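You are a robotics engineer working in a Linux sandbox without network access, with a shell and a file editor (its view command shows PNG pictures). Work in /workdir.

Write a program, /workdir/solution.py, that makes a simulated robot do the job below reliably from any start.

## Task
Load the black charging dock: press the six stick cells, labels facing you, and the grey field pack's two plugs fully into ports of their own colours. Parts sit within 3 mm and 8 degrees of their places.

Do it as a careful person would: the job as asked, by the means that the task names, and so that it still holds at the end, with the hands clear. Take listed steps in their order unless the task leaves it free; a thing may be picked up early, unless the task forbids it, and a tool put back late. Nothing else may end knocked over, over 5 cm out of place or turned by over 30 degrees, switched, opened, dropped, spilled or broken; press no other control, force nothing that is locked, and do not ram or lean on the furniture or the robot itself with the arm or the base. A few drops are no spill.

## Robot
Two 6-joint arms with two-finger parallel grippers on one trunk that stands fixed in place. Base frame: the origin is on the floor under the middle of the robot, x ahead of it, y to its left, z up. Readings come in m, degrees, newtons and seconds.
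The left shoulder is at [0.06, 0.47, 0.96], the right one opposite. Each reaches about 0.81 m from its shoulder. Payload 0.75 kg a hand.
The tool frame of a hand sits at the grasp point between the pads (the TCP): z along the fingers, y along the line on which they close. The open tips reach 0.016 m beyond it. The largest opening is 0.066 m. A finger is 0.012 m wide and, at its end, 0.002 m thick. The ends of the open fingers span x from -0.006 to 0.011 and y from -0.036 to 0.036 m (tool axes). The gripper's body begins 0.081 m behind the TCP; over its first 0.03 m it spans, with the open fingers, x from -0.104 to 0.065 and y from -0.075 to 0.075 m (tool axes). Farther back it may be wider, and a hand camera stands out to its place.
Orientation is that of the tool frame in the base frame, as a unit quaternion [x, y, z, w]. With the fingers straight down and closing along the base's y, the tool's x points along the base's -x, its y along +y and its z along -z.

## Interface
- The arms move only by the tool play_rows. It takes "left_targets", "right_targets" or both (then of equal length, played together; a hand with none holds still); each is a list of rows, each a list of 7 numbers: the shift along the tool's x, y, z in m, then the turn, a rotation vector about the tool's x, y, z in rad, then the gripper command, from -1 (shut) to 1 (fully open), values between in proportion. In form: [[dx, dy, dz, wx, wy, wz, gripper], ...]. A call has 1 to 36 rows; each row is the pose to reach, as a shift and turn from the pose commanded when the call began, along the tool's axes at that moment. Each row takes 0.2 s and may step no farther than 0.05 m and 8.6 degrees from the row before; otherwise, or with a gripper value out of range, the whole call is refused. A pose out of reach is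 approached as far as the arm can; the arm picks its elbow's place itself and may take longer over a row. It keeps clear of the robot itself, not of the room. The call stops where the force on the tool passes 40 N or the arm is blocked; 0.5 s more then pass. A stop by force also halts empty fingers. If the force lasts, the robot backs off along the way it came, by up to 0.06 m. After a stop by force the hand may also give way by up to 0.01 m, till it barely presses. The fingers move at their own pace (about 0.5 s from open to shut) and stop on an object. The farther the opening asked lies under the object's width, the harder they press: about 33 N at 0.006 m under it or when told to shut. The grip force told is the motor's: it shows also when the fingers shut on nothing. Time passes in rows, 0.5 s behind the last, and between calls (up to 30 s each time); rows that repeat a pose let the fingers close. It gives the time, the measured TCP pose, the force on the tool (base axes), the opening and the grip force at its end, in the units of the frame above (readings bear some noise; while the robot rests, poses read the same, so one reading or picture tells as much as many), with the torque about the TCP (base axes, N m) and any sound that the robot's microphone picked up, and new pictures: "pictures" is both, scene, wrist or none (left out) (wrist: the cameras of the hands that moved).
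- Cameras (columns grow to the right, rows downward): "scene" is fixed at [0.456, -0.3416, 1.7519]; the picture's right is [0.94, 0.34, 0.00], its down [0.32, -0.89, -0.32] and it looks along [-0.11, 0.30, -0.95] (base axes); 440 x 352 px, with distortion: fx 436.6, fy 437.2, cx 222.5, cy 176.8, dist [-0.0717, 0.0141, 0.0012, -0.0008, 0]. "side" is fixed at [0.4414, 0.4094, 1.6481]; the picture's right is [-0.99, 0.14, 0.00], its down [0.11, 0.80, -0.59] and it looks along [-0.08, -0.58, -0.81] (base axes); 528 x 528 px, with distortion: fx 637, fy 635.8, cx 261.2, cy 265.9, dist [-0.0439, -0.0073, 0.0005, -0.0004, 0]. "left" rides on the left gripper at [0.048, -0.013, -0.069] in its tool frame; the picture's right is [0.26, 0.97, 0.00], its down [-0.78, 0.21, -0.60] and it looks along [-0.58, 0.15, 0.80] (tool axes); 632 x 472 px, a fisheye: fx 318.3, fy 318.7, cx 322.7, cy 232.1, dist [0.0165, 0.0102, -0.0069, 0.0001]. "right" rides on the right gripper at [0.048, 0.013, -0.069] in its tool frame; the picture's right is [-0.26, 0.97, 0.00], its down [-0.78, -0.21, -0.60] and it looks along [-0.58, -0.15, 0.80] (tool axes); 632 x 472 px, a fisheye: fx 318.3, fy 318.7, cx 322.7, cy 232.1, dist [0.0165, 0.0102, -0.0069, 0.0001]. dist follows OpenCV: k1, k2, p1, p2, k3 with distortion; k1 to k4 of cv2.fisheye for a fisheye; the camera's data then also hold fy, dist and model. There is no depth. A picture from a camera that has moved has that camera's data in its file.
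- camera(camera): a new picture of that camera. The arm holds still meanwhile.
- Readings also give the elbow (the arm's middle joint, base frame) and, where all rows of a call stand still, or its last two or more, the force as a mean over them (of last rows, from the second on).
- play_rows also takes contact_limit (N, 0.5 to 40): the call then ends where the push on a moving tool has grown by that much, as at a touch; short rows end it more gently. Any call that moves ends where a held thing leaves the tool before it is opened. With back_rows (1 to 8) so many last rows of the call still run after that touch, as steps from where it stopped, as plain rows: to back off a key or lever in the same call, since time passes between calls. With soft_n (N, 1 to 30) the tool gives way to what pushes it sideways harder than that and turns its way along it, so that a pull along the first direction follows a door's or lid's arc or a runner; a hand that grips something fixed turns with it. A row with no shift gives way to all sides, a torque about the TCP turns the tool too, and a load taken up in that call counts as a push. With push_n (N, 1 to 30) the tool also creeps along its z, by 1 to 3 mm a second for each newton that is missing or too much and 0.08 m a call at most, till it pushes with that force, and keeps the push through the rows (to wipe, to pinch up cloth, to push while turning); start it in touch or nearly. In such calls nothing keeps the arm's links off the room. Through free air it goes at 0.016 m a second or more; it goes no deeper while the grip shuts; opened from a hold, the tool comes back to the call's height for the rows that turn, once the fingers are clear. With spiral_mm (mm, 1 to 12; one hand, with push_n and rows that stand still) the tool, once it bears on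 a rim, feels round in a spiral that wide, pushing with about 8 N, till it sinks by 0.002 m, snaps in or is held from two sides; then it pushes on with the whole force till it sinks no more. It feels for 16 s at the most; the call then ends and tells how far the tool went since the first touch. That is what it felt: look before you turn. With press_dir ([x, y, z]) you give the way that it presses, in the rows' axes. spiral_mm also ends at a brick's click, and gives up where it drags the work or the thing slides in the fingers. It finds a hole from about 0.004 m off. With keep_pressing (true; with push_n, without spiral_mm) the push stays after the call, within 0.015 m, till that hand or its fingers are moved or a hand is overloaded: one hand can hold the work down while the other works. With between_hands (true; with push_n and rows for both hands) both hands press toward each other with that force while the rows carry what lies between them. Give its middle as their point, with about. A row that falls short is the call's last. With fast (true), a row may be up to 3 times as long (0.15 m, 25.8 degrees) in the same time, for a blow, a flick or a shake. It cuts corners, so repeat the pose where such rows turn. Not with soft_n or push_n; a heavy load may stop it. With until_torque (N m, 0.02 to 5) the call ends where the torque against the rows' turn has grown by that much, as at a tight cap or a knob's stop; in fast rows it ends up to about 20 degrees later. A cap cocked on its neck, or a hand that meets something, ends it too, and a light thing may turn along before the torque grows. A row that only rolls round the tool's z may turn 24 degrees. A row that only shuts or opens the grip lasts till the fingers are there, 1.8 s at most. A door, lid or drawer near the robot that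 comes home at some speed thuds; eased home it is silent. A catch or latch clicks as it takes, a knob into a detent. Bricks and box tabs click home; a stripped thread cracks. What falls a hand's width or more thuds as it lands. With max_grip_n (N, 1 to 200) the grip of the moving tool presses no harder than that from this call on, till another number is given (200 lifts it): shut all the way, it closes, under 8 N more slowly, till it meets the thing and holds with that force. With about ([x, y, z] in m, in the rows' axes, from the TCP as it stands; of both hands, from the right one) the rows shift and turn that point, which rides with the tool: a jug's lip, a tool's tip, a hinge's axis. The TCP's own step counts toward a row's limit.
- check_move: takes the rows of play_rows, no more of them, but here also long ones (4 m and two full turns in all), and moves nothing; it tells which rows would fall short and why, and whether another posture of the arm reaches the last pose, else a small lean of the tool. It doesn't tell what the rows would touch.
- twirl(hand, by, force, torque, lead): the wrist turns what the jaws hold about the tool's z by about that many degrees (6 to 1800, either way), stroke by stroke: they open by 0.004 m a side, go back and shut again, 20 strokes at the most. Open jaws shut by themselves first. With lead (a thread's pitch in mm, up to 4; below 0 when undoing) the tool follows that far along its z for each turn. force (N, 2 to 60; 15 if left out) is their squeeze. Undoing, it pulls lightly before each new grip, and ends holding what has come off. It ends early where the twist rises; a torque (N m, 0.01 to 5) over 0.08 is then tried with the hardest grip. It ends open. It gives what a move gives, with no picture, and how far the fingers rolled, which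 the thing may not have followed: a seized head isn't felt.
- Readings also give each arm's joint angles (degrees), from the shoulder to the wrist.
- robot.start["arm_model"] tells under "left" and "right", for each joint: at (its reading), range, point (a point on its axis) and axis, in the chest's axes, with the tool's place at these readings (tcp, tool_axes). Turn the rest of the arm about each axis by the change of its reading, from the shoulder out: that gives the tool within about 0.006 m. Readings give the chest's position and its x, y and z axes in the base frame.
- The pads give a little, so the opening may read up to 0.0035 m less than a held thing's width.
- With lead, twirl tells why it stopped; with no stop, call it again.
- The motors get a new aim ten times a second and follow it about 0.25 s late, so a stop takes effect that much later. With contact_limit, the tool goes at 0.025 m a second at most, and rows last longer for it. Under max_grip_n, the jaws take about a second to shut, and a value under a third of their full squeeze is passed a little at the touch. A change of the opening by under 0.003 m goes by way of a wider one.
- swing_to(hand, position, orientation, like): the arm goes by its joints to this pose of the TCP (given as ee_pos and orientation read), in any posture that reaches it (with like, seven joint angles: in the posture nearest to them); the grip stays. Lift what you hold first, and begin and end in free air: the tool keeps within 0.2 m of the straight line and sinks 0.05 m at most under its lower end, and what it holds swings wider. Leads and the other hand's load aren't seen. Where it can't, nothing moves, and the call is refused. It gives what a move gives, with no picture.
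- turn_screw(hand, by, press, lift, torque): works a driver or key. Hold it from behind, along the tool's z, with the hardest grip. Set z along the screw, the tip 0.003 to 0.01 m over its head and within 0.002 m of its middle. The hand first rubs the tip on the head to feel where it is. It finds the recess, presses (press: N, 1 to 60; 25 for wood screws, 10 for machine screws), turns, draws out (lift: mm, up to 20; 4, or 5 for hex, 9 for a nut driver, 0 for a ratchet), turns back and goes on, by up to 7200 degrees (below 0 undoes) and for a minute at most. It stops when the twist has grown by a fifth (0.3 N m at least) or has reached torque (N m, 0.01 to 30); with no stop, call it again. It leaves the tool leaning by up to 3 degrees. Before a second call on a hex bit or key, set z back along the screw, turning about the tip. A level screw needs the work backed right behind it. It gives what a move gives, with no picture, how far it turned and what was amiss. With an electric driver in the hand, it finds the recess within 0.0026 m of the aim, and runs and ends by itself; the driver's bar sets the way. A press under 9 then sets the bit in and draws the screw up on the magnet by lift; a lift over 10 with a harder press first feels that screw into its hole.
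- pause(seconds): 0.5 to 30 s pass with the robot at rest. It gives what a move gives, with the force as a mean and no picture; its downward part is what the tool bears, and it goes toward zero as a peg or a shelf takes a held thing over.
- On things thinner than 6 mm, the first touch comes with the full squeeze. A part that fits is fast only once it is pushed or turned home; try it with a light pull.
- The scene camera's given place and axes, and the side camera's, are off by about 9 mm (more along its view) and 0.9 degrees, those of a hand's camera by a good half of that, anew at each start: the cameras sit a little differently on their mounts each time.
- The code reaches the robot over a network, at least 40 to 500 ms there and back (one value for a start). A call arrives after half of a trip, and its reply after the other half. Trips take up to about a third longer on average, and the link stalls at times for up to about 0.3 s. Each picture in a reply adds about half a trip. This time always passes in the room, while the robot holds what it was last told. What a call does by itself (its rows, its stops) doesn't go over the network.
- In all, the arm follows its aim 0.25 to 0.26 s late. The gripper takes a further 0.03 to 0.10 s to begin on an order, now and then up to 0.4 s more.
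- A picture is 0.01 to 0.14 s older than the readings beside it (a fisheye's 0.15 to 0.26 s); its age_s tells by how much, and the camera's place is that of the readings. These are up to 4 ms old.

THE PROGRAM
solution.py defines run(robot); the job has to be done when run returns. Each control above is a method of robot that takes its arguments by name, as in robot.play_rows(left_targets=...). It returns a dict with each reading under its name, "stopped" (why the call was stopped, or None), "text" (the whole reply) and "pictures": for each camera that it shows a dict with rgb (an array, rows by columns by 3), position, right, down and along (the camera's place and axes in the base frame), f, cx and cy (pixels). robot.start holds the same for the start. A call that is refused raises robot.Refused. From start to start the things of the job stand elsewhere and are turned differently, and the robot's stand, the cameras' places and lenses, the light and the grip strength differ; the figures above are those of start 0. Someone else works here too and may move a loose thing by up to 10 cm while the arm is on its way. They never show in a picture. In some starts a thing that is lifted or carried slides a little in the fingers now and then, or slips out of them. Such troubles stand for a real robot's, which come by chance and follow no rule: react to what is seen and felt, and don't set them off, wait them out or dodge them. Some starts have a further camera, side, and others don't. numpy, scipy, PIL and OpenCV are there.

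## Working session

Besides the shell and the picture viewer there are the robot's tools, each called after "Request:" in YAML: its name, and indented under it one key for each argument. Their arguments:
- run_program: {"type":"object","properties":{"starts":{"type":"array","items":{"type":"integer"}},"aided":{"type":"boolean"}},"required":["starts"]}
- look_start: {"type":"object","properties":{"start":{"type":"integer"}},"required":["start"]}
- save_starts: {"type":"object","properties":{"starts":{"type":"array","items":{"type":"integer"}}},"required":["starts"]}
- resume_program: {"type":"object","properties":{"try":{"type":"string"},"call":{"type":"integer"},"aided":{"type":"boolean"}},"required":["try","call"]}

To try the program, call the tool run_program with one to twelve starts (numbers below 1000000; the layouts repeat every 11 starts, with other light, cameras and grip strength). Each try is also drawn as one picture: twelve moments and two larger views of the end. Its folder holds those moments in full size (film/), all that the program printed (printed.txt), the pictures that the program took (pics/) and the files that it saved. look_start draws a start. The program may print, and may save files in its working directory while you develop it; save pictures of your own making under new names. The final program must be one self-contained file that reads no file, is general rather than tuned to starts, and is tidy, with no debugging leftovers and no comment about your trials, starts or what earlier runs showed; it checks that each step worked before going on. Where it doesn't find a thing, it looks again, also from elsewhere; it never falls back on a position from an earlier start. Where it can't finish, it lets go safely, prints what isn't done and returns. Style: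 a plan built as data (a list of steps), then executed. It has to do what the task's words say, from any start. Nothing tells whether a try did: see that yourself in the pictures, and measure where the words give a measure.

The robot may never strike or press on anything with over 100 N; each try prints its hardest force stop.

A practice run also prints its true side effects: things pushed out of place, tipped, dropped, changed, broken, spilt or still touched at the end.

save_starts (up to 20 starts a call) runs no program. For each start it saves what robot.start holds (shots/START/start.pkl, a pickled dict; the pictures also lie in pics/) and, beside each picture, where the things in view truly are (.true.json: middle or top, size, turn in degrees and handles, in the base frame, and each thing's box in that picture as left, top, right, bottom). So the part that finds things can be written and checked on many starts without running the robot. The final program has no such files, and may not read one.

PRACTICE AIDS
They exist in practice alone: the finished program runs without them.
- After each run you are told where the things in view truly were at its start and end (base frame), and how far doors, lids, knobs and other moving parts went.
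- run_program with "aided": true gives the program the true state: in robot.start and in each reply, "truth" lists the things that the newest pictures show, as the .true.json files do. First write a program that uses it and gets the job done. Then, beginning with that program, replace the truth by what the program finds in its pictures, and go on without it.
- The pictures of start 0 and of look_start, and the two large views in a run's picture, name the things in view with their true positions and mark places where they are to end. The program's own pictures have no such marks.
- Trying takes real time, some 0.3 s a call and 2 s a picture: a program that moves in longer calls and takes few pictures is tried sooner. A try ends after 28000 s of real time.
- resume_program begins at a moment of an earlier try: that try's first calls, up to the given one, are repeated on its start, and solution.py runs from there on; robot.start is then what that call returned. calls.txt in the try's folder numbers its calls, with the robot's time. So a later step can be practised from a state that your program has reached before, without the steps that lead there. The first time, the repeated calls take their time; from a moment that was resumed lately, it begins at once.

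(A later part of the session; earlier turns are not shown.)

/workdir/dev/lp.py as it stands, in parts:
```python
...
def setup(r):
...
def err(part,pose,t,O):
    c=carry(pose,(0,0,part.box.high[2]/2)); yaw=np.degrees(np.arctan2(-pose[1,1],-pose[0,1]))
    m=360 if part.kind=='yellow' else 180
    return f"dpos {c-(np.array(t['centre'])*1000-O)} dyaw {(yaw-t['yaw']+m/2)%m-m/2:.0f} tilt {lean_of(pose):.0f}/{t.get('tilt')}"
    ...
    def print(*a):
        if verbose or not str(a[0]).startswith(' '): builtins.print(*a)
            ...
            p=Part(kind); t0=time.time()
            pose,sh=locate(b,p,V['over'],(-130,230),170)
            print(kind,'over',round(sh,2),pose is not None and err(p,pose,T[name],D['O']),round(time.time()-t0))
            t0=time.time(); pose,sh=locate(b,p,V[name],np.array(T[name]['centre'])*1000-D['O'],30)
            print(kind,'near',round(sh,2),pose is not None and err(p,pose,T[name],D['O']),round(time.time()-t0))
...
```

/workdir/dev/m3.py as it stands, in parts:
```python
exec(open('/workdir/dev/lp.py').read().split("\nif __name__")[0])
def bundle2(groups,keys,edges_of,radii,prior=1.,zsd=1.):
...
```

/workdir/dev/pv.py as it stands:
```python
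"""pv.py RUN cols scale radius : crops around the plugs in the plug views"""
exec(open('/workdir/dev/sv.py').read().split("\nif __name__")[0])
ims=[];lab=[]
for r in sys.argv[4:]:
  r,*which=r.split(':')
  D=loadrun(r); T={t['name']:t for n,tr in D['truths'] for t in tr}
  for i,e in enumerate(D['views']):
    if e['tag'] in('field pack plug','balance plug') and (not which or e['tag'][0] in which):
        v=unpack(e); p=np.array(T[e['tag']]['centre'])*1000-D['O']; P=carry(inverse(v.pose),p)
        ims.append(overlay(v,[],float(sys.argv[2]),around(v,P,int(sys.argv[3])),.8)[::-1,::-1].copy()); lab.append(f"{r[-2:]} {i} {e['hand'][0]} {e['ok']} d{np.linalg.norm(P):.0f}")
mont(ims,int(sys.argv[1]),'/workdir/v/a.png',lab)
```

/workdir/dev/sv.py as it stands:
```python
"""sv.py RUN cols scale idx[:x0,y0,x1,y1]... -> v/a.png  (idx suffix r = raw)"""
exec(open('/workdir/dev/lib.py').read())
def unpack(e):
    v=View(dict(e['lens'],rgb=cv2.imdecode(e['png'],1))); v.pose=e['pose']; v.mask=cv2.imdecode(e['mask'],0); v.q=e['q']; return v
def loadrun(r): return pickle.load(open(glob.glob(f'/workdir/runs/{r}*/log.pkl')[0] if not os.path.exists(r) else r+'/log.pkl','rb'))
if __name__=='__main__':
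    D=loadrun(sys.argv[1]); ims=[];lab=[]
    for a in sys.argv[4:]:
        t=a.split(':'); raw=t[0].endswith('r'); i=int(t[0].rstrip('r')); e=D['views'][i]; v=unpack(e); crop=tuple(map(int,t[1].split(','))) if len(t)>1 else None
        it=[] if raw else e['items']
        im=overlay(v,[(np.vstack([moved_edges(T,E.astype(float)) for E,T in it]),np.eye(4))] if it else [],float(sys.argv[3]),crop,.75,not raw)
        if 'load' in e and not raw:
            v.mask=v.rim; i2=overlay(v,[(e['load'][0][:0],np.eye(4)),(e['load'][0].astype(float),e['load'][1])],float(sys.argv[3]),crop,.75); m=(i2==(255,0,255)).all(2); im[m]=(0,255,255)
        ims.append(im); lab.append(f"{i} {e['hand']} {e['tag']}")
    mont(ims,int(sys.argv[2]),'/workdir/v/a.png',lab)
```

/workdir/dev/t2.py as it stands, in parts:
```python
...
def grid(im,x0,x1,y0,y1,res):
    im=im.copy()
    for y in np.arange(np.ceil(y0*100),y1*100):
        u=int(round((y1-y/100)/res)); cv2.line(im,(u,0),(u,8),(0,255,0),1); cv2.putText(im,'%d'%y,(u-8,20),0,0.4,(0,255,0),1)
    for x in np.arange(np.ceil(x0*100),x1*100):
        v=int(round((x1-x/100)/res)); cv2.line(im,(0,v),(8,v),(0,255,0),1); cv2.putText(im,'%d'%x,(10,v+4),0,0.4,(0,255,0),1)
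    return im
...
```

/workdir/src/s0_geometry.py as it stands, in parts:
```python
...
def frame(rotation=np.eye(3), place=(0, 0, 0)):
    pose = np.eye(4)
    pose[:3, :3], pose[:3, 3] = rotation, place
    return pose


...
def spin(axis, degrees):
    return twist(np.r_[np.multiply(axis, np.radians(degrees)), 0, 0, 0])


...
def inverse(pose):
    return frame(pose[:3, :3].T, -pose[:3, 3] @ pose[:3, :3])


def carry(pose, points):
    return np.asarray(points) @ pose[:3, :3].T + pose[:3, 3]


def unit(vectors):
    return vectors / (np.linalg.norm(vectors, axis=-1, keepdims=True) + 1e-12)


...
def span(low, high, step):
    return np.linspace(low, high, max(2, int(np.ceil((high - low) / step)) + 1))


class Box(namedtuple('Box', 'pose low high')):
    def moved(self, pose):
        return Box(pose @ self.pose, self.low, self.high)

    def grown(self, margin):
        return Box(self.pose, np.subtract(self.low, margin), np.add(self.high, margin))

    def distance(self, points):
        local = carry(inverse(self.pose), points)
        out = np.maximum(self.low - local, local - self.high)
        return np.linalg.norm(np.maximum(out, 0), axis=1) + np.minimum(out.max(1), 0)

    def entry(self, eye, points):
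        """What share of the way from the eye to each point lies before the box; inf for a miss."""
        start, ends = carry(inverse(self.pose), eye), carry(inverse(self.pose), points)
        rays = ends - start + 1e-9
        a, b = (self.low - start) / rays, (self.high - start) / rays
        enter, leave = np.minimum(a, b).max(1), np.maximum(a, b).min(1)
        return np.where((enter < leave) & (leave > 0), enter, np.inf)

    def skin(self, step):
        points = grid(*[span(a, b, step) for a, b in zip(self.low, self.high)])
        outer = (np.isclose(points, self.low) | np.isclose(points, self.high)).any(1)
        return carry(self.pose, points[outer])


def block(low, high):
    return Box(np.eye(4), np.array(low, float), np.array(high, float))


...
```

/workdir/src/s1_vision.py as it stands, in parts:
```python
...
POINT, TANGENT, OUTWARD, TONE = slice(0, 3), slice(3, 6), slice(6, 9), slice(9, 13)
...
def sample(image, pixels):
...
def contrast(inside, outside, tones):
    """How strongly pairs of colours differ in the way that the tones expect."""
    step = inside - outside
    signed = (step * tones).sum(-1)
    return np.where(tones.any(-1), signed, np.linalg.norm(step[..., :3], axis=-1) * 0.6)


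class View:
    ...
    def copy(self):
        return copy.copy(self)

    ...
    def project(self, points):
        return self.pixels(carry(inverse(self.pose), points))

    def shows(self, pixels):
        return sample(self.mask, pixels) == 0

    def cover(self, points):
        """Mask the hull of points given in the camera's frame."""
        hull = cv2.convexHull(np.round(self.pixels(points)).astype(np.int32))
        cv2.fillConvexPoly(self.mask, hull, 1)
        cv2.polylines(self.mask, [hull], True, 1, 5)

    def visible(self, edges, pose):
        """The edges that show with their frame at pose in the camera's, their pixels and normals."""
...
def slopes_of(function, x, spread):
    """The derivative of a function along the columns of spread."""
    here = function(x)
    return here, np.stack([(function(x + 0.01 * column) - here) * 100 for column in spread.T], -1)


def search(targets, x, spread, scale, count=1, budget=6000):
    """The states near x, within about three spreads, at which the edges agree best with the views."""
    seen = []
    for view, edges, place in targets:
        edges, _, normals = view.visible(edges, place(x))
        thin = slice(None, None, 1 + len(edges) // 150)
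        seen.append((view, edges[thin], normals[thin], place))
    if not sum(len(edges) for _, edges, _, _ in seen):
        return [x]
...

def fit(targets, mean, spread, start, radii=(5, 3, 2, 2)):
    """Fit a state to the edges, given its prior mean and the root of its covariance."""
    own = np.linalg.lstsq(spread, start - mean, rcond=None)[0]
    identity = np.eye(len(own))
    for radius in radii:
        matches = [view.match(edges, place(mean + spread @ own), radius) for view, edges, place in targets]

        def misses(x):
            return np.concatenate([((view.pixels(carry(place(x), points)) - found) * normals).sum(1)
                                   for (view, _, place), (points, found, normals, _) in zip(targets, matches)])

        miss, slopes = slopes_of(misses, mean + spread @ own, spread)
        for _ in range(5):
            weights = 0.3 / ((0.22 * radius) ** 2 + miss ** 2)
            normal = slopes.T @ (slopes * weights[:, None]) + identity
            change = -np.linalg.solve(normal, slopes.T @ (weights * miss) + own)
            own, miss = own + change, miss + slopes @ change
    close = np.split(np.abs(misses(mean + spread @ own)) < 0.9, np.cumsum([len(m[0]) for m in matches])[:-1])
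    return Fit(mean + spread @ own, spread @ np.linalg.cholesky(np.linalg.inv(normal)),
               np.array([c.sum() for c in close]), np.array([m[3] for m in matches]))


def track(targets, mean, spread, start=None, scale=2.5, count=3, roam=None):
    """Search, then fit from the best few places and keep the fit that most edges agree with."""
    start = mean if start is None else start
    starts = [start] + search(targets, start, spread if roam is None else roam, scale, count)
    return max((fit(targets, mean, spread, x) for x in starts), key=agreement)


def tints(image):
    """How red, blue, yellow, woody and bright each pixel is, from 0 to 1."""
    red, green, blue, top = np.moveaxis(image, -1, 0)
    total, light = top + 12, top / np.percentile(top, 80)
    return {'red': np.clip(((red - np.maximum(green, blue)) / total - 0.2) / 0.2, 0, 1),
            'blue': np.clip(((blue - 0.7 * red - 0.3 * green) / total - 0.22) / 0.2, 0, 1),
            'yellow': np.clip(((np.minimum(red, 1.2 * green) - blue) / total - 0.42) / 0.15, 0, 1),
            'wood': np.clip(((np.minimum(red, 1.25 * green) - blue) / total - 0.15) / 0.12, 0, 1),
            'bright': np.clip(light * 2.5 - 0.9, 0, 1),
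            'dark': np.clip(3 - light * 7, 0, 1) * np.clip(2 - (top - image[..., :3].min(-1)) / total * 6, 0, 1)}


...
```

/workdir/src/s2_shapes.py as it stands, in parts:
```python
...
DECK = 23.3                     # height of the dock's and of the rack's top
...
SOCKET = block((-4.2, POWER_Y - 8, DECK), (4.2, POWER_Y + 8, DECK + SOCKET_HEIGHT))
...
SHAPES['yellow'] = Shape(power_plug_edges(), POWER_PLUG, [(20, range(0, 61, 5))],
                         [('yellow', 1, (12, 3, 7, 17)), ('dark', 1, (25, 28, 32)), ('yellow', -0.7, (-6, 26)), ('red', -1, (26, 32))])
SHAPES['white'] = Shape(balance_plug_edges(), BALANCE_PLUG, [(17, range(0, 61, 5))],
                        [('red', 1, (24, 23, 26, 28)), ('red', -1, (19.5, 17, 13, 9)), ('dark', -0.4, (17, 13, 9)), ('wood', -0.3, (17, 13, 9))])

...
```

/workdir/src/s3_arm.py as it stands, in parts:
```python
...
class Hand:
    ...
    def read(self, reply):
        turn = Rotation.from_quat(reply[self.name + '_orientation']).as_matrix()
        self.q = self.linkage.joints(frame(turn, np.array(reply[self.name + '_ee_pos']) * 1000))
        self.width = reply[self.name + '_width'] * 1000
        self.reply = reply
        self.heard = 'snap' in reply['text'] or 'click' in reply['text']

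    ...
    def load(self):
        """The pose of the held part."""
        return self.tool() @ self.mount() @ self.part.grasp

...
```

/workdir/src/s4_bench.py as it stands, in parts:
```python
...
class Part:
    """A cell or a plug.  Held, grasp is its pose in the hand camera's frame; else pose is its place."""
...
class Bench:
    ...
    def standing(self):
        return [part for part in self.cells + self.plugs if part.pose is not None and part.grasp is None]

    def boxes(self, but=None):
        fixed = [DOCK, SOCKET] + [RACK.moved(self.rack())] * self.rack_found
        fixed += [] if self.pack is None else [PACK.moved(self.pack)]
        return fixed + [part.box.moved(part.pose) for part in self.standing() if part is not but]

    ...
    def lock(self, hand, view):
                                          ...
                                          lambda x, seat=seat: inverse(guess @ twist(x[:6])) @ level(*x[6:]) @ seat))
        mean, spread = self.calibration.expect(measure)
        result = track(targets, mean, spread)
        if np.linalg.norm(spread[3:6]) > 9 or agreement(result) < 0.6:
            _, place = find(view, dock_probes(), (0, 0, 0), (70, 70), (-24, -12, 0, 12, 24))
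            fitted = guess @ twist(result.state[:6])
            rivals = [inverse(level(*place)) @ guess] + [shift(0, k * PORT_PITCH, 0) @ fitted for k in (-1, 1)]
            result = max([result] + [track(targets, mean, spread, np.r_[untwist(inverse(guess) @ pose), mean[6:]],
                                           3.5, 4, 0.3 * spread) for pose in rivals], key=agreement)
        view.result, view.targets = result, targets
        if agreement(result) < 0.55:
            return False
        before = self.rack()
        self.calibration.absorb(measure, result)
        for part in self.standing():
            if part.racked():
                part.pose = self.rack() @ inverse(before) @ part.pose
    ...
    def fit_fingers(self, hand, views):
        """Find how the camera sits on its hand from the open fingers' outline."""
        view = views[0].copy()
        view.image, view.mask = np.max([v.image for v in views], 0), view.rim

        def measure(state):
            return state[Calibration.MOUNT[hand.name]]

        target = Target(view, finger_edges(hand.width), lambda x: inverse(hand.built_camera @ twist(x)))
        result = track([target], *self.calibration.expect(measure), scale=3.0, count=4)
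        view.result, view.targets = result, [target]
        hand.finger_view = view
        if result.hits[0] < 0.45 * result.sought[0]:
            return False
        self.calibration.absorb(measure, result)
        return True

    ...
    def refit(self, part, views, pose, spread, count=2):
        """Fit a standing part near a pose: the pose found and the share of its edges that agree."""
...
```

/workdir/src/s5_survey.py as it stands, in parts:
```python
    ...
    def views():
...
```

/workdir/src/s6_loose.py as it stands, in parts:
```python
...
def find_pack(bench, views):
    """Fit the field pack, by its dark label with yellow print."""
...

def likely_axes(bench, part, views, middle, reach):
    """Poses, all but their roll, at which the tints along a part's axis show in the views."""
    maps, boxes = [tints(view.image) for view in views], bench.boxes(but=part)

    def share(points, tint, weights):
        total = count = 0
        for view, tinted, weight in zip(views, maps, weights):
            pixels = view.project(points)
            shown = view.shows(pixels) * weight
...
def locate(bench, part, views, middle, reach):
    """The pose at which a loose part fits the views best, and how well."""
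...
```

View /workdir/v/a.png

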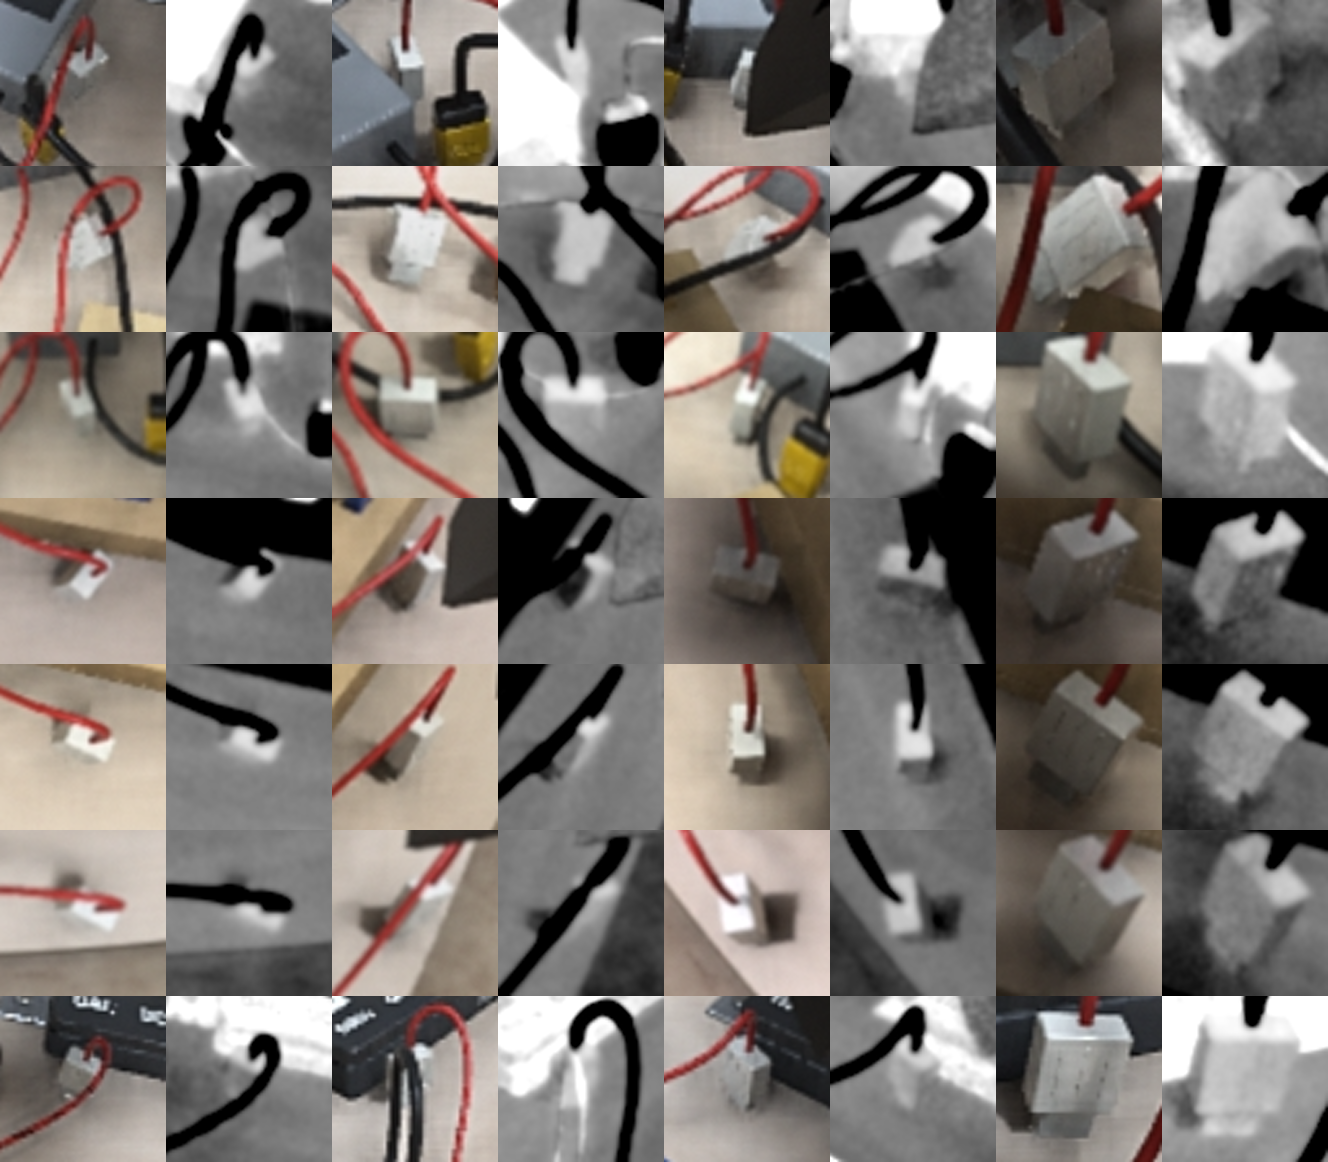

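```bash
cd /workdir && python3 - <<'EOF'
def sub(f,a,b):
    s=open(f).read(); assert s.count(a)==1,(f,a,s.count(a)); open(f,'w').write(s.replace(a,b))
sub('src/s1_vision.py','''    """How red, blue, yellow, woody and bright each pixel is, from 0 to 1."""''','''    """How much of each tint every pixel has, from 0 to 1; white is a little cooler than the table."""''')
sub('src/s1_vision.py','''    return {'red':''','''    warmth = cv2.GaussianBlur((red - blue) / total, (0, 0), 0.8)
    coolness = np.median(warmth[:240][light[:240] > 0.6]) - warmth
    return {'white': np.clip(np.minimum(coolness - 0.01, 0.2 - coolness) / 0.05, 0, 1) * np.clip(light * 8 - 2, 0, 1),
            'red':''')
sub('src/s2_shapes.py',"""[('red', 1, (24, 23, 26, 28)), ('red', -1, (19.5, 17, 13, 9)), ('dark', -0.4, (17, 13, 9)), ('wood', -0.3, (17, 13, 9))])""",
"""[('red', 1, (24, 26, 28)), ('white', 1, (19, 17, 14, 11)), ('white', -0.5, (-8,))])""")
sub('src/s2_shapes.py',"('dark', 1, (25, 28, 32)), ('yellow', -0.7, (-6, 26)), ('red', -1, (26, 32))","('dark', 1, (23, 26, 31)), ('yellow', -0.7, (-6, 26)), ('red', -1, (26, 32))")
s=open('src/s6_loose.py').read()
a=s.index("def likely_axes")
s=s[:a]+'''class Hunt:
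    """The search for a loose part in a few views, first by its tints and then by its edges."""

    def __init__(self, bench, part, views):
        self.bench, self.part, self.views, self.boxes = bench, part, views, bench.boxes(but=part)
        known = [SOCKET.grown(1.5), block((-9, -10, DECK), (9, 190, DECK + 0.1))]
        known += [other.box.grown(1).moved(other.pose) for other in bench.standing() if other is not part]
        known += [] if bench.pack is None else [block((-17, -40, 26), (17, 40, 28)).moved(bench.pack)]
        self.layers = []
        for view in views:
            view = view.copy()
            view.mask = view.mask.copy()
            for box in known:
                view.cover(carry(inverse(view.pose), box.skin(12)))
            self.layers.append((view, tints(view.image)))

    def share(self, points, tint, weights):
        """A tint at points, as a mean over the views that show them."""
        total = count = 0
        for (view, maps), weight in zip(self.layers, weights):
            pixels = view.project(points)
            shown = view.shows(pixels) * weight
            total, count = total + shown * sample(maps[tint], pixels), count + shown
        return total / np.maximum(count, 2.4)

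    def rate(self, noses, axes):
        """How well the tints fit the part with its nose and axis so, up to 1."""
        middles = noses + axes * self.part.box.high[2] * 0.7
        weights = [np.min([box.entry(view.pose[:3, 3], middles) for box in self.boxes], 0) > 1 for view in self.views]
        score = sum(weight * self.share(noses + z * axes, tint, weights) for tint, weight, zs in self.part.probes for z in zs)
        sunk = np.min([box.distance(middles) for box in self.boxes], 0) < 2
        return score / sum(weight * len(zs) for _, weight, zs in self.part.probes if weight > 0) - sunk

    def guesses(self, middle, reach):
        """The likeliest poses in a region, all but their roll."""
        tint, _, (height, *_) = self.part.probes[0]
        seeds = grid(*[span(c - reach, c + reach, 2) for c in middle[:2]], span(-20, 52, 2))
        seeds = seeds[self.share(seeds, tint, [1] * len(self.views)) > 0.4]
        if not len(seeds):
            return []
        chance = np.random.default_rng(0)
        seeds, axes = seeds[chance.integers(len(seeds), size=60000)], unit(chance.normal((0, 0, 0.7), size=(60000, 3)))
        for scatter, count in ((1, 24), (0.6, 24), (0.3, 12), (0, 3)):
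            order, kept = np.argsort(-self.rate(seeds - height * axes, axes)), []
            while len(order) and len(kept) < count:
                kept.append(order[0])
                apart = np.linalg.norm(seeds[order] - seeds[order[0]], axis=1) + 12 * np.linalg.norm(axes[order] - axes[order[0]], axis=1)
                order = order[apart > 8]
            seeds, axes = (np.repeat(rows[kept], 400 if scatter else 1, 0) for rows in (seeds, axes))
            seeds = seeds + chance.normal(0, 1.5 * scatter, seeds.shape)
            axes = unit(axes + chance.normal(0, 0.2 * scatter, axes.shape))
        scores = self.rate(seeds - height * axes, axes)
        print('    axes', scores, seeds[0], axes[0])
        return [frame(Rotation.align_vectors([axis], [Z])[0].as_matrix(), seed - height * axis)
                for score, seed, axis in zip(scores, seeds, axes) if score > max(0.25, scores[0] - 0.2)]

    def fits(self, guess, rolls, spread, count):
        """The part fitted from several rolls: quality and pose, the best first."""
        found = []
        for roll in rolls:
            pose, share = self.bench.refit(self.part, self.views, guess @ spin(Z, roll), spread, count)
            found.append(((2 * share + self.rate(pose[None, :3, 3], pose[None, :3, 2])[0]) / 3, pose))
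        return sorted(found, key=lambda fitted: -fitted[0])

    def best(self, middle, reach):
        """The best fit's quality, by how much it beats the part rolled half round, and its pose."""
        found = [self.fits(guess, range(0, 360, 45), (0.15, 0.15, 0.2, 1.2, 1.2, 1.5), 1)[0] for guess in self.guesses(middle, reach)]
        print('    fit', [round(float(f[0]), 2) for f in found])
        if not found:
            return 0, 0, None
        _, pose = max(found, key=lambda fitted: fitted[0])
        (quality, pose), (rival, _) = self.fits(pose, (0, 180), (0.06, 0.06, 0.1, 0.7, 0.7, 0.7), 2)
        return quality, quality - rival, pose
'''
open('src/s6_loose.py','w').write(s)
s=open('dev/lp.py').read()
s=s.replace("pose,sh=locate(b,p,V['over'],(-130,230),170)","sh,mg,pose=Hunt(b,p,V['over']).best((-130,230),170)").replace("pose,sh=locate(b,p,V[name],np.array(T[name]['centre'])*1000-D['O'],30)","sh,mg,pose=Hunt(b,p,V[name]).best(np.array(T[name]['centre'])*1000-D['O'],30)").replace("round(sh,2),","round(sh,2),round(mg,2),")
open('dev/lp.py','w').write(s)
EOF
(python3 dev/lp.py q 009_start1 009_start2 009_start4 009_start6 > /tmp/a.txt 2>&1 &  python3 dev/lp.py q 009_start7 009_start8 009_start9 > /tmp/b.txt 2>&1; wait); cat /tmp/a.txt /tmp/b.txt | cut -c1-150
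```

```text
009_start1 pack (array([1.18, 0.12]), 0) 1
yellow over 0.71 0.03 dpos [0.93 2.28 0.07] dyaw -9 tilt 2/2 10
yellow near 0.77 0.12 dpos [ 0.74  1.94 -0.48] dyaw -4 tilt 2/2 9
white over 0.67 0.01 dpos [ 2.53 -1.7  -0.55] dyaw -15 tilt 2/11 6
white near 0.49 0.01 dpos [ 5.8   8.63 -2.65] dyaw 11 tilt 31/11 6
009_start2 pack (array([ 0.95, -0.57]), 0) 1
yellow over 0.84 0.01 dpos [-0.24  0.27 -0.89] dyaw -175 tilt 56/54 9
yellow near 0.74 0.09 dpos [ 0.6   0.48 -1.26] dyaw 0 tilt 54/54 8
white over 0.65 0.01 dpos [0.34 0.18 0.8 ] dyaw 2 tilt 39/35 5
white near 0.46 0.01 dpos [23.31 28.42 11.42] dyaw -62 tilt 128/35 7
009_start4 pack (array([0.32, 0.02]), 0) 1
yellow over 0.84 0.05 dpos [ 0.84  0.8  -2.04] dyaw 2 tilt 5/5 6
yellow near 0.79 0.12 dpos [ 0.04  0.37 -1.41] dyaw 2 tilt 5/5 7
white over 0.56 0.0 dpos [-4.02 -0.82  4.59] dyaw 4 tilt 19/0 6
white near 0.78 0.0 dpos [ 0.27  0.02 -0.47] dyaw 0 tilt 1/0 9
009_start6 pack (array([ 0.64, -0.18]), 0) 1
yellow over 0.83 0.03 dpos [ 0.96  0.1  -0.79] dyaw 1 tilt 0/0 7
yellow near 0.82 0.11 dpos [ 0.28  0.16 -0.48] dyaw -1 tilt 0/0 9
white over 0.58 0.0 dpos [-2.33  0.11  2.55] dyaw -4 tilt 6/9 7
white near 0.71 0.0 dpos [-0.28  0.38 -0.1 ] dyaw 0 tilt 10/9 7
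009_start7 pack (array([ 0.63, -0.22]), 0) 1
yellow over 0.81 0.05 dpos [ 0.8   0.27 -0.36] dyaw 1 tilt 0/0 12
yellow near 0.78 0.07 dpos [ 0.68  0.2  -0.62] dyaw 1 tilt 0/0 9
white over 0.68 0.0 dpos [ 0.39  0.38 -0.9 ] dyaw -0 tilt 12/13 10
white near 0.74 0.0 dpos [ 0.6   0.12 -1.23] dyaw 1 tilt 12/13 8
009_start8 pack (array([-0.27,  0.17]), 0) 1
yellow over 0.77 0.07 dpos [ 0.64  0.23 -1.52] dyaw 2 tilt 33/32 7
yellow near 0.67 0.03 dpos [ 0.05 -0.   -1.39] dyaw -0 tilt 32/32 7
white over 0.52 0.0 dpos [-6.11  1.84  3.75] dyaw 26 tilt 33/13 8
white near 0.44 0.0 dpos [-3.78 -2.07  2.13] dyaw 22 tilt 10/13 10
009_start9 pack (array([ 0.64, -0.31]), 0) 1
yellow over 0.88 0.1 dpos [ 0.24  0.33 -0.42] dyaw 1 tilt 1/0 10
yellow near 0.83 0.13 dpos [-0.11  0.17 -0.49] dyaw -0 tilt 0/0 8
white over 0.6 0.01 dpos [6.41 6.62 4.16] dyaw 46 tilt 35/1 6
white near 0.84 0.0 dpos [ 0.11  0.53 -0.47] dyaw 0 tilt 1/1 9
```

```bash
cd /workdir && python3 dev/pv.py 4 3 55 009_start2:b 009_start8:b 009_start1:b; cat > /tmp/d.py <<'EOF'
exec(open('/workdir/dev/lp.py').read().split("\nif __name__")[0])
for n in (2,8,1):
    D,b,V,T=setup(f'009_start{n}'); name='balance plug'; find_pack(b,V['over'][:2]); c=np.array(T[name]['centre'])*1000-D['O']; p=Part('white')
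    for key in ('over',name):
        H=Hunt(b,p,V[key]); print(n,key,c)
        for g in H.guesses(c,30):
            q,pose=H.fits(g,range(0,180,30),(0.15,0.15,0.2,1.2,1.2,1.5),1)[0]
            print('   g',carry(g,(0,0,11))-c,g[:3,2],'->',round(q,2),H.rate(pose[None,:3,3],pose[None,:3,2]),err(p,pose,T[name],D['O']))
EOF
python3 /tmp/d.py | grep -v pack | cut -c1-170
```

```text
2 over [-94. 239.  11.]
    axes [0.88 0.87 0.84] [-91.89 231.54  21.4 ] [ 0.16 -0.71  0.69]
   g [0.09 1.72 1.42] [ 0.16 -0.71  0.69] -> 0.64 [0.85] dpos [0.11 0.43 1.  ] dyaw 2 tilt 40/35
   g [-4.76 -5.38  1.32] [ 0.5  -0.33  0.8 ] -> 0.53 [0.68] dpos [-1.84 -3.19  4.23] dyaw 49 tilt 39/35
   g [20.14 32.05 19.56] [ 0.08 -0.29 -0.95] -> 0.43 [0.71] dpos [18.03 32.29 17.73] dyaw 68 tilt 157/35
2 balance plug [-94. 239.  11.]
    axes [0.94 0.93 0.93] [-77.27 264.63  16.59] [-0.73 -0.42 -0.54]
   g [26.18 31.07 12.67] [-0.73 -0.42 -0.54] -> 0.45 [0.71] dpos [23.4  28.6  11.54] dyaw 5 tilt 127/35
   g [20.32 35.76 14.07] [ 0.09 -0.63 -0.77] -> 0.42 [0.89] dpos [20.89 35.52 13.76] dyaw -15 tilt 138/35
   g [22.38 37.61  7.15] [-0.46 -0.85 -0.24] -> 0.37 [0.64] dpos [22.15 33.62  6.39] dyaw -78 tilt 107/35
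8 over [-202.  194.   12.]
    axes [0.88 0.83 0.8 ] [-204.39  190.35   26.38] [ 0.12 -0.26  0.96]
   g [-3.9  -0.22  1.93] [ 0.12 -0.26  0.96] -> 0.6 [0.62] dpos [-0.3  -0.41 -0.09] dyaw 2 tilt 13/13
   g [-6.62 -4.69  5.77] [0.27 0.05 0.96] -> 0.47 [0.82] dpos [-6.56 -3.61  5.56] dyaw 28 tilt 16/13
   g [-5.39 -0.25 -1.36] [ 0.37 -0.32  0.87] -> 0.47 [0.78] dpos [-4.22  0.31 -1.42] dyaw -25 tilt 30/13
8 balance plug [-202.  194.   12.]
    axes [0.87 0.87 0.81] [-205.2   189.19   28.82] [0.29 0.06 0.95]
   g [-6.99 -5.56  4.41] [0.29 0.06 0.95] -> 0.41 [0.72] dpos [-4.21 -2.79  2.46] dyaw 22 tilt 9/13
   g [ 4.61 -3.1   0.94] [-0.45 -0.05  0.89] -> 0.53 [0.73] dpos [ 2.08 -0.66 -0.19] dyaw 2 tilt 20/13
   g [6.67 1.98 7.89] [-0.64 -0.46  0.62] -> 0.33 [0.59] dpos [6.51 1.56 7.78] dyaw 7 tilt 58/13
1 over [-71. 231.  12.]
    axes [0.94 0.86 0.82] [-67.14 229.61  24.63] [0.13 0.05 0.99]
   g [ 2.12 -2.07 -0.24] [0.13 0.05 0.99] -> 0.69 [0.76] dpos [ 2.79 -1.52 -0.76] dyaw -15 tilt 2/11
   g [-3.12  1.66  4.33] [ 0.48 -0.18  0.86] -> 0.6 [0.82] dpos [-2.25  1.06  2.81] dyaw -19 tilt 33/11
   g [ 8.9  -3.42 -2.45] [-0.3   0.12  0.95] -> 0.54 [0.64] dpos [ 9.43 -3.62 -0.72] dyaw 3 tilt 25/11
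1 balance plug [-71. 231.  12.]
    axes [0.88 0.83 0.82] [-73.62 236.62  28.15] [ 0.06 -0.03  1.  ]
   g [-3.34  5.95  3.18] [ 0.06 -0.03  1.  ] -> 0.48 [0.82] dpos [-3.76  6.29  3.33] dyaw -27 tilt 9/11
   g [6.02 1.69 5.96] [-0.58  0.25  0.78] -> 0.44 [0.65] dpos [3.77 2.91 3.93] dyaw 87 tilt 26/11
   g [ 5.84  8.52 -2.87] [-0.41 -0.22  0.88] -> 0.46 [0.71] dpos [5.62 9.32 0.7 ] dyaw -55 tilt 27/11
```

View /workdir/v/a.png

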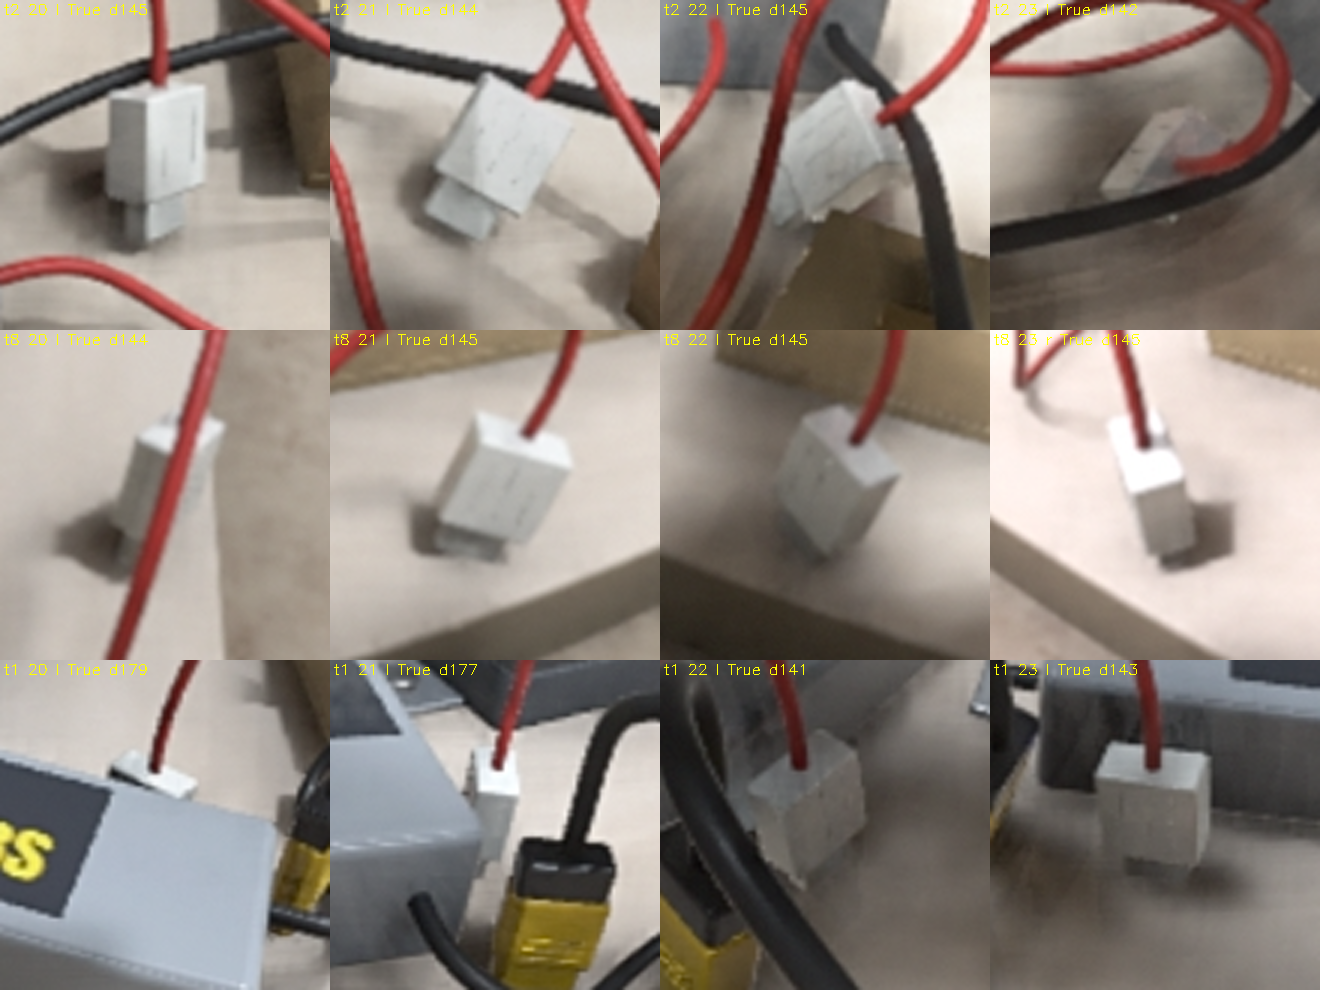

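```bash
cd /workdir && python3 - <<'EOF'
def sub(f,a,b):
    s=open(f).read(); assert s.count(a)==1,(f,a,s.count(a)); open(f,'w').write(s.replace(a,b))
sub('src/s2_shapes.py',"""[('red', 1, (24, 26, 28)), ('white', 1, (19, 17, 14, 11)), ('white', -0.5, (-8,))])""",
"""[('red', 1, (24, 23, 27)), ('white', 1, (20, 17, 13, 9)), ('red', -1, (20.5, 19)), ('white', -0.5, (-8,))])""")
sub('src/s6_loose.py',"""        sunk = np.min([box.distance(middles) for box in self.boxes], 0) < 2
""","""        sunk = np.min([box.distance(middles + z * axes) for box in self.boxes for z in (-6, 6)], 0) < 2.5
""")
s=open('src/s1_vision.py').read()
a=s.index("def search("); b=s.index("def fit(")
s=s[:a]+'''def best_apart(scores, places, gap, count):
    """The indices of the best scores whose places lie a gap apart."""
    order, kept = np.argsort(-scores), []
    while len(order) and len(kept) < count:
        kept.append(order[0])
        order = order[np.linalg.norm(places[order] - places[order[0]], axis=1) > gap]
    return kept


def search(targets, x, spread, count):
    """The states near x, within about three spreads, at which the edges agree best with the views."""
    seen = []
    for view, edges, place in targets:
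        edges, _, normals = view.visible(edges, place(x))
        thin = slice(None, None, 1 + len(edges) // 150)
        seen += [(view, edges[thin], normals[thin], place)] * bool(len(edges))
    if not seen:
        return []
    pixels, slopes = slopes_of(lambda y: np.vstack([view.pixels(carry(place(y), edges[:, POINT]))
                                                    for view, edges, _, place in seen]), x, spread)
    _, sizes, ways = np.linalg.svd(slopes.reshape(-1, spread.shape[1]) / np.sqrt(len(pixels)), full_matrices=False)
    step, chance = 2.0, np.random.default_rng(0)
    while np.prod(2 * (3 * sizes // step) + 1) > 4000:
        step *= 1.1
    trials = grid(*[np.arange(-n, n + 1) * step / (size + 1e-9)
                    for size, n in zip(sizes[:6], 3 * sizes // step)]) @ ways[:6]
    while True:
        scores, first, scale = -0.1 * (trials ** 2).sum(1), 0, max(step, 1.8)
        for view, edges, normals, _ in seen:
            image, rows = cv2.GaussianBlur(view.image, (0, 0), 0.45 * scale), slice(first, first + len(edges))
            spots = pixels[rows] + np.moveaxis(slopes[rows] @ trials.T, -1, 0)
            inside, outside = (sample(image, spots + k * scale * normals) for k in (-0.7, 0.7))
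            brightness = np.maximum(inside[..., 3], outside[..., 3]) + 15
            scores += np.clip(contrast(inside, outside, edges[:, TONE]) / brightness, -0.3, 0.14 * scale ** 0.7).sum(1)
            first += len(edges)
        trials = trials[best_apart(scores, trials @ ways.T * sizes, 1.5 * scale, 12 if step > 1.5 else count)]
        if step <= 1.5:
            return [x + spread @ trial for trial in trials]
        step *= 0.6
        scatter = chance.normal(size=(80, len(sizes))) * np.minimum(0.7 * step / (sizes + 1e-9), 0.7) @ ways
        trials = (trials[:, None] + np.vstack([0 * ways[0], scatter])).reshape(-1, len(sizes))


'''+s[b:]
s=s.replace("def track(targets, mean, spread, start=None, scale=2.5, count=3, roam=None):","def track(targets, mean, spread, start=None, count=3, roam=None):").replace("spread if roam is None else roam, scale, count)","spread if roam is None else roam, count)")
open('src/s1_vision.py','w').write(s)
sub('src/s4_bench.py',"3.5, 4, 0.3 * spread)","3, 0.3 * spread)")
sub('src/s4_bench.py',"scale=3.0, count=4","count=4")
s=open('src/s6_loose.py').read()
a=s.index("            order, kept ="); b=s.index("            seeds, axes = (np.repeat")
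s=s[:a]+"            kept = best_apart(self.rate(seeds - height * axes, axes), np.c_[seeds, 12 * axes], 6, count)\n"+s[b:]
open('src/s6_loose.py','w').write(s)
EOF
(python3 dev/lp.py q 009_start1 009_start2 009_start4 009_start6 > /tmp/a.txt 2>&1 &  python3 dev/lp.py q 009_start7 009_start8 009_start9 > /tmp/b.txt 2>&1; wait); cat /tmp/a.txt /tmp/b.txt | cut -c1-150 | grep -v pack
```

```text
yellow over 0.71 0.03 dpos [0.86 2.28 0.02] dyaw -4 tilt 2/2 10
yellow near 0.77 0.11 dpos [ 0.73  1.94 -0.47] dyaw -4 tilt 2/2 13
white over 0.69 0.0 dpos [ 3.27 -1.45 -1.24] dyaw -15 tilt 1/11 8
white near 0.51 0.01 dpos [ 2.08  4.   -2.89] dyaw 2 tilt 12/11 8
yellow over 0.84 0.0 dpos [-0.19  0.21 -1.02] dyaw -175 tilt 56/54 10
yellow near 0.73 0.09 dpos [ 0.6   0.49 -1.26] dyaw 0 tilt 54/54 12
white over 0.61 0.0 dpos [-0.39  0.36  1.44] dyaw 1 tilt 40/35 9
white near 0.71 0.01 dpos [ 0.7  -0.46 -0.07] dyaw -1 tilt 35/35 9
yellow over 0.84 0.04 dpos [-0.02  0.82 -0.8 ] dyaw 2 tilt 5/5 6
yellow near 0.79 0.12 dpos [ 0.02  0.38 -1.39] dyaw 2 tilt 5/5 11
white over 0.53 0.0 dpos [-4.1  -0.96  4.62] dyaw 4 tilt 20/0 9
white near 0.78 0.01 dpos [ 0.32  0.01 -0.51] dyaw 0 tilt 1/0 10
yellow over 0.84 0.05 dpos [ 1.    0.11 -0.86] dyaw 1 tilt 0/0 7
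yellow near 0.82 0.12 dpos [ 0.27  0.15 -0.49] dyaw -1 tilt 0/0 9
white over 0.51 0.0 dpos [-5.61  3.27  4.23] dyaw -3 tilt 28/9 8
white near 0.72 0.01 dpos [-0.27  0.19 -0.2 ] dyaw 0 tilt 9/9 9
yellow over 0.81 0.05 dpos [ 0.6   0.17 -0.18] dyaw 1 tilt 0/0 11
yellow near 0.78 0.06 dpos [ 0.68  0.2  -0.62] dyaw 1 tilt 0/0 12
white over 0.67 0.0 dpos [ 0.38  0.46 -0.99] dyaw 0 tilt 12/13 11
white near 0.71 0.0 dpos [ 0.52  0.38 -1.21] dyaw 1 tilt 12/13 12
yellow over 0.77 0.06 dpos [ 0.67  0.21 -1.6 ] dyaw 2 tilt 33/32 9
yellow near 0.67 0.03 dpos [-0.01  0.02 -1.32] dyaw -0 tilt 32/32 11
white over 0.47 0.0 dpos [110.88  51.78   6.84] dyaw -54 tilt 110/13 8
white near 0.63 0.0 dpos [-0.12 -0.57 -0.55] dyaw 1 tilt 13/13 14
yellow over 0.87 0.09 dpos [ 0.84  0.51 -1.01] dyaw 1 tilt 1/0 9
yellow near 0.83 0.12 dpos [-0.12  0.16 -0.49] dyaw 0 tilt 0/0 12
white over 0.55 0.01 dpos [-28.9  116.18   2.92] dyaw 90 tilt 94/1 7
white near 0.83 0.0 dpos [ 0.1   0.57 -0.46] dyaw 1 tilt 0/1 13
```

```bash
cd /workdir && cat > /tmp/d.py <<'EOF'
exec(open('/workdir/dev/lp.py').read().split("\nif __name__")[0])
P={(r,k):(pose,pack) for f in ('1','7') for r,k,pose,pack in pickle.load(open(f'v/lp_{f}.pkl','rb'))}
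for n in (4,6,8,9):
    D,b,V,T=setup(f'009_start{n}'); name='balance plug'; pose,b.pack=P[f'009_start{n}','white']; p=Part('white')
    H=Hunt(b,p,V['over']); print(n,'true rate',H.rate(pose[None,:3,3],pose[None,:3,2]),'edges',round(b.refit(p,V['over'],pose,(.05,.05,.05,.5,.5,.5))[1],2),b.last[1].hits,b.last[1].sought)
    zs=np.array([28,26,24,23,20.5,19,17,13,9,5]); pts=carry(pose,np.outer(zs,Z))
    for v,m in H.layers:
        px=v.project(pts); print('   ',v.shows(px)*1,'red',(sample(m['red'],px)*9).astype(int),'white',(sample(m['white'],px)*9).astype(int))
    for g in H.guesses((-130,230),170): print('   g',carry(g,(0,0,11))-carry(pose,(0,0,11)),g[:3,2])
EOF
python3 /tmp/d.py | cut -c1-170
```

```text
4 true rate [0.58] edges 0.62 [41 69 66 53] [90 90 90 90]
    [1 1 1 1 1 1 1 1 1 1] red [0 0 0 0 0 0 0 0 0 0] white [0 0 4 8 9 9 9 9 9 9]
    [1 1 1 1 1 1 1 1 1 1] red [6 3 1 0 0 0 0 0 0 0] white [0 0 0 1 9 9 9 7 5 5]
    [1 1 1 1 1 1 1 1 1 1] red [3 0 0 0 0 0 0 0 0 0] white [0 0 6 9 7 4 6 9 9 9]
    [1 1 1 1 1 1 1 1 1 1] red [9 6 0 0 0 0 0 0 0 0] white [0 0 0 2 9 9 9 9 9 9]
    axes [0.81 0.78 0.78] [-97.68 273.22  29.06] [0.45 0.08 0.89]
   g [-5.91 -0.89  7.04] [0.45 0.08 0.89]
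   g [0.53 5.81 7.51] [-0.07 -0.36  0.93]
   g [-9.66 -3.84 11.52] [0.78 0.31 0.54]
6 true rate [0.56] edges 0.67 [54 43 64 70] [90 81 77 90]
    [1 1 1 1 1 1 1 1 1 1] red [4 4 3 3 0 0 0 0 0 0] white [0 0 0 0 2 7 8 9 9 7]
    [1 1 1 1 1 1 1 1 1 1] red [8 7 6 0 0 0 0 0 0 0] white [0 0 0 0 8 5 0 0 0 0]
    [1 1 1 1 1 1 1 1 1 1] red [8 9 8 7 2 0 0 0 0 0] white [0 0 0 0 0 0 0 1 0 0]
    [0 0 0 0 1 1 1 1 1 1] red [8 6 5 0 0 0 0 0 0 0] white [0 0 0 0 8 9 9 7 6 7]
    axes [0.84 0.81 0.79] [-166.9   156.82   30.48] [ 0.33 -0.19  0.92]
   g [-5.9   2.12  7.66] [ 0.33 -0.19  0.92]
   g [-6.85  3.21  3.97] [ 0.48 -0.37  0.79]
   g [-4.27 -0.11  7.21] [0.31 0.37 0.88]
8 true rate [0.63] edges 0.59 [48 40 59 71] [90 90 90 90]
    [1 1 1 1 1 1 1 1 1 1] red [8 7 4 1 0 0 0 0 0 0] white [0 0 0 0 0 6 9 9 9 9]
    [1 1 1 1 1 1 1 1 1 1] red [9 8 8 6 0 0 0 1 1 1] white [0 0 0 0 0 0 0 0 0 0]
    [1 1 1 1 1 1 1 1 1 1] red [5 4 1 0 0 0 0 0 0 0] white [0 0 0 0 7 8 9 9 9 8]
    [1 1 1 1 1 1 1 1 1 1] red [8 7 3 1 0 0 0 0 0 0] white [0 0 0 0 9 9 9 9 9 8]
    axes [0.79 0.79 0.78] [-94.35 258.06  14.61] [-0.1  -0.96 -0.28]
   g [109.09  77.06   6.76] [-0.1  -0.96 -0.28]
   g [110.8   53.4    9.89] [-0.26  0.81 -0.52]
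   g [-5.24  1.22  2.23] [ 0.28 -0.32  0.9 ]
9 true rate [0.43] edges 0.65 [61 44 61 72] [90 90 90 90]
    [1 1 1 1 1 1 1 1 1 1] red [8 6 3 1 0 0 0 0 0 0] white [0 0 0 0 6 9 7 0 0 0]
    [1 1 1 1 1 1 1 1 1 1] red [8 5 0 0 0 0 0 0 0 0] white [0 0 3 4 0 0 0 2 3 6]
    [1 1 1 1 1 1 1 1 1 1] red [6 5 5 2 0 0 0 0 0 0] white [0 0 0 0 7 9 9 8 8 8]
    [1 1 1 1 1 1 1 1 1 1] red [9 9 4 1 0 0 4 5 0 0] white [0 0 0 0 0 0 0 0 1 9]
    axes [0.78 0.78 0.78] [-74.26 307.72  15.53] [0.04 0.72 0.7 ]
   g [-27.87 117.84  -4.07] [0.04 0.72 0.7 ]
   g [-24.11 135.72  14.23] [-0.16 -0.59 -0.79]
   g [-30.35 115.9    2.37] [0.37 0.92 0.13]
```

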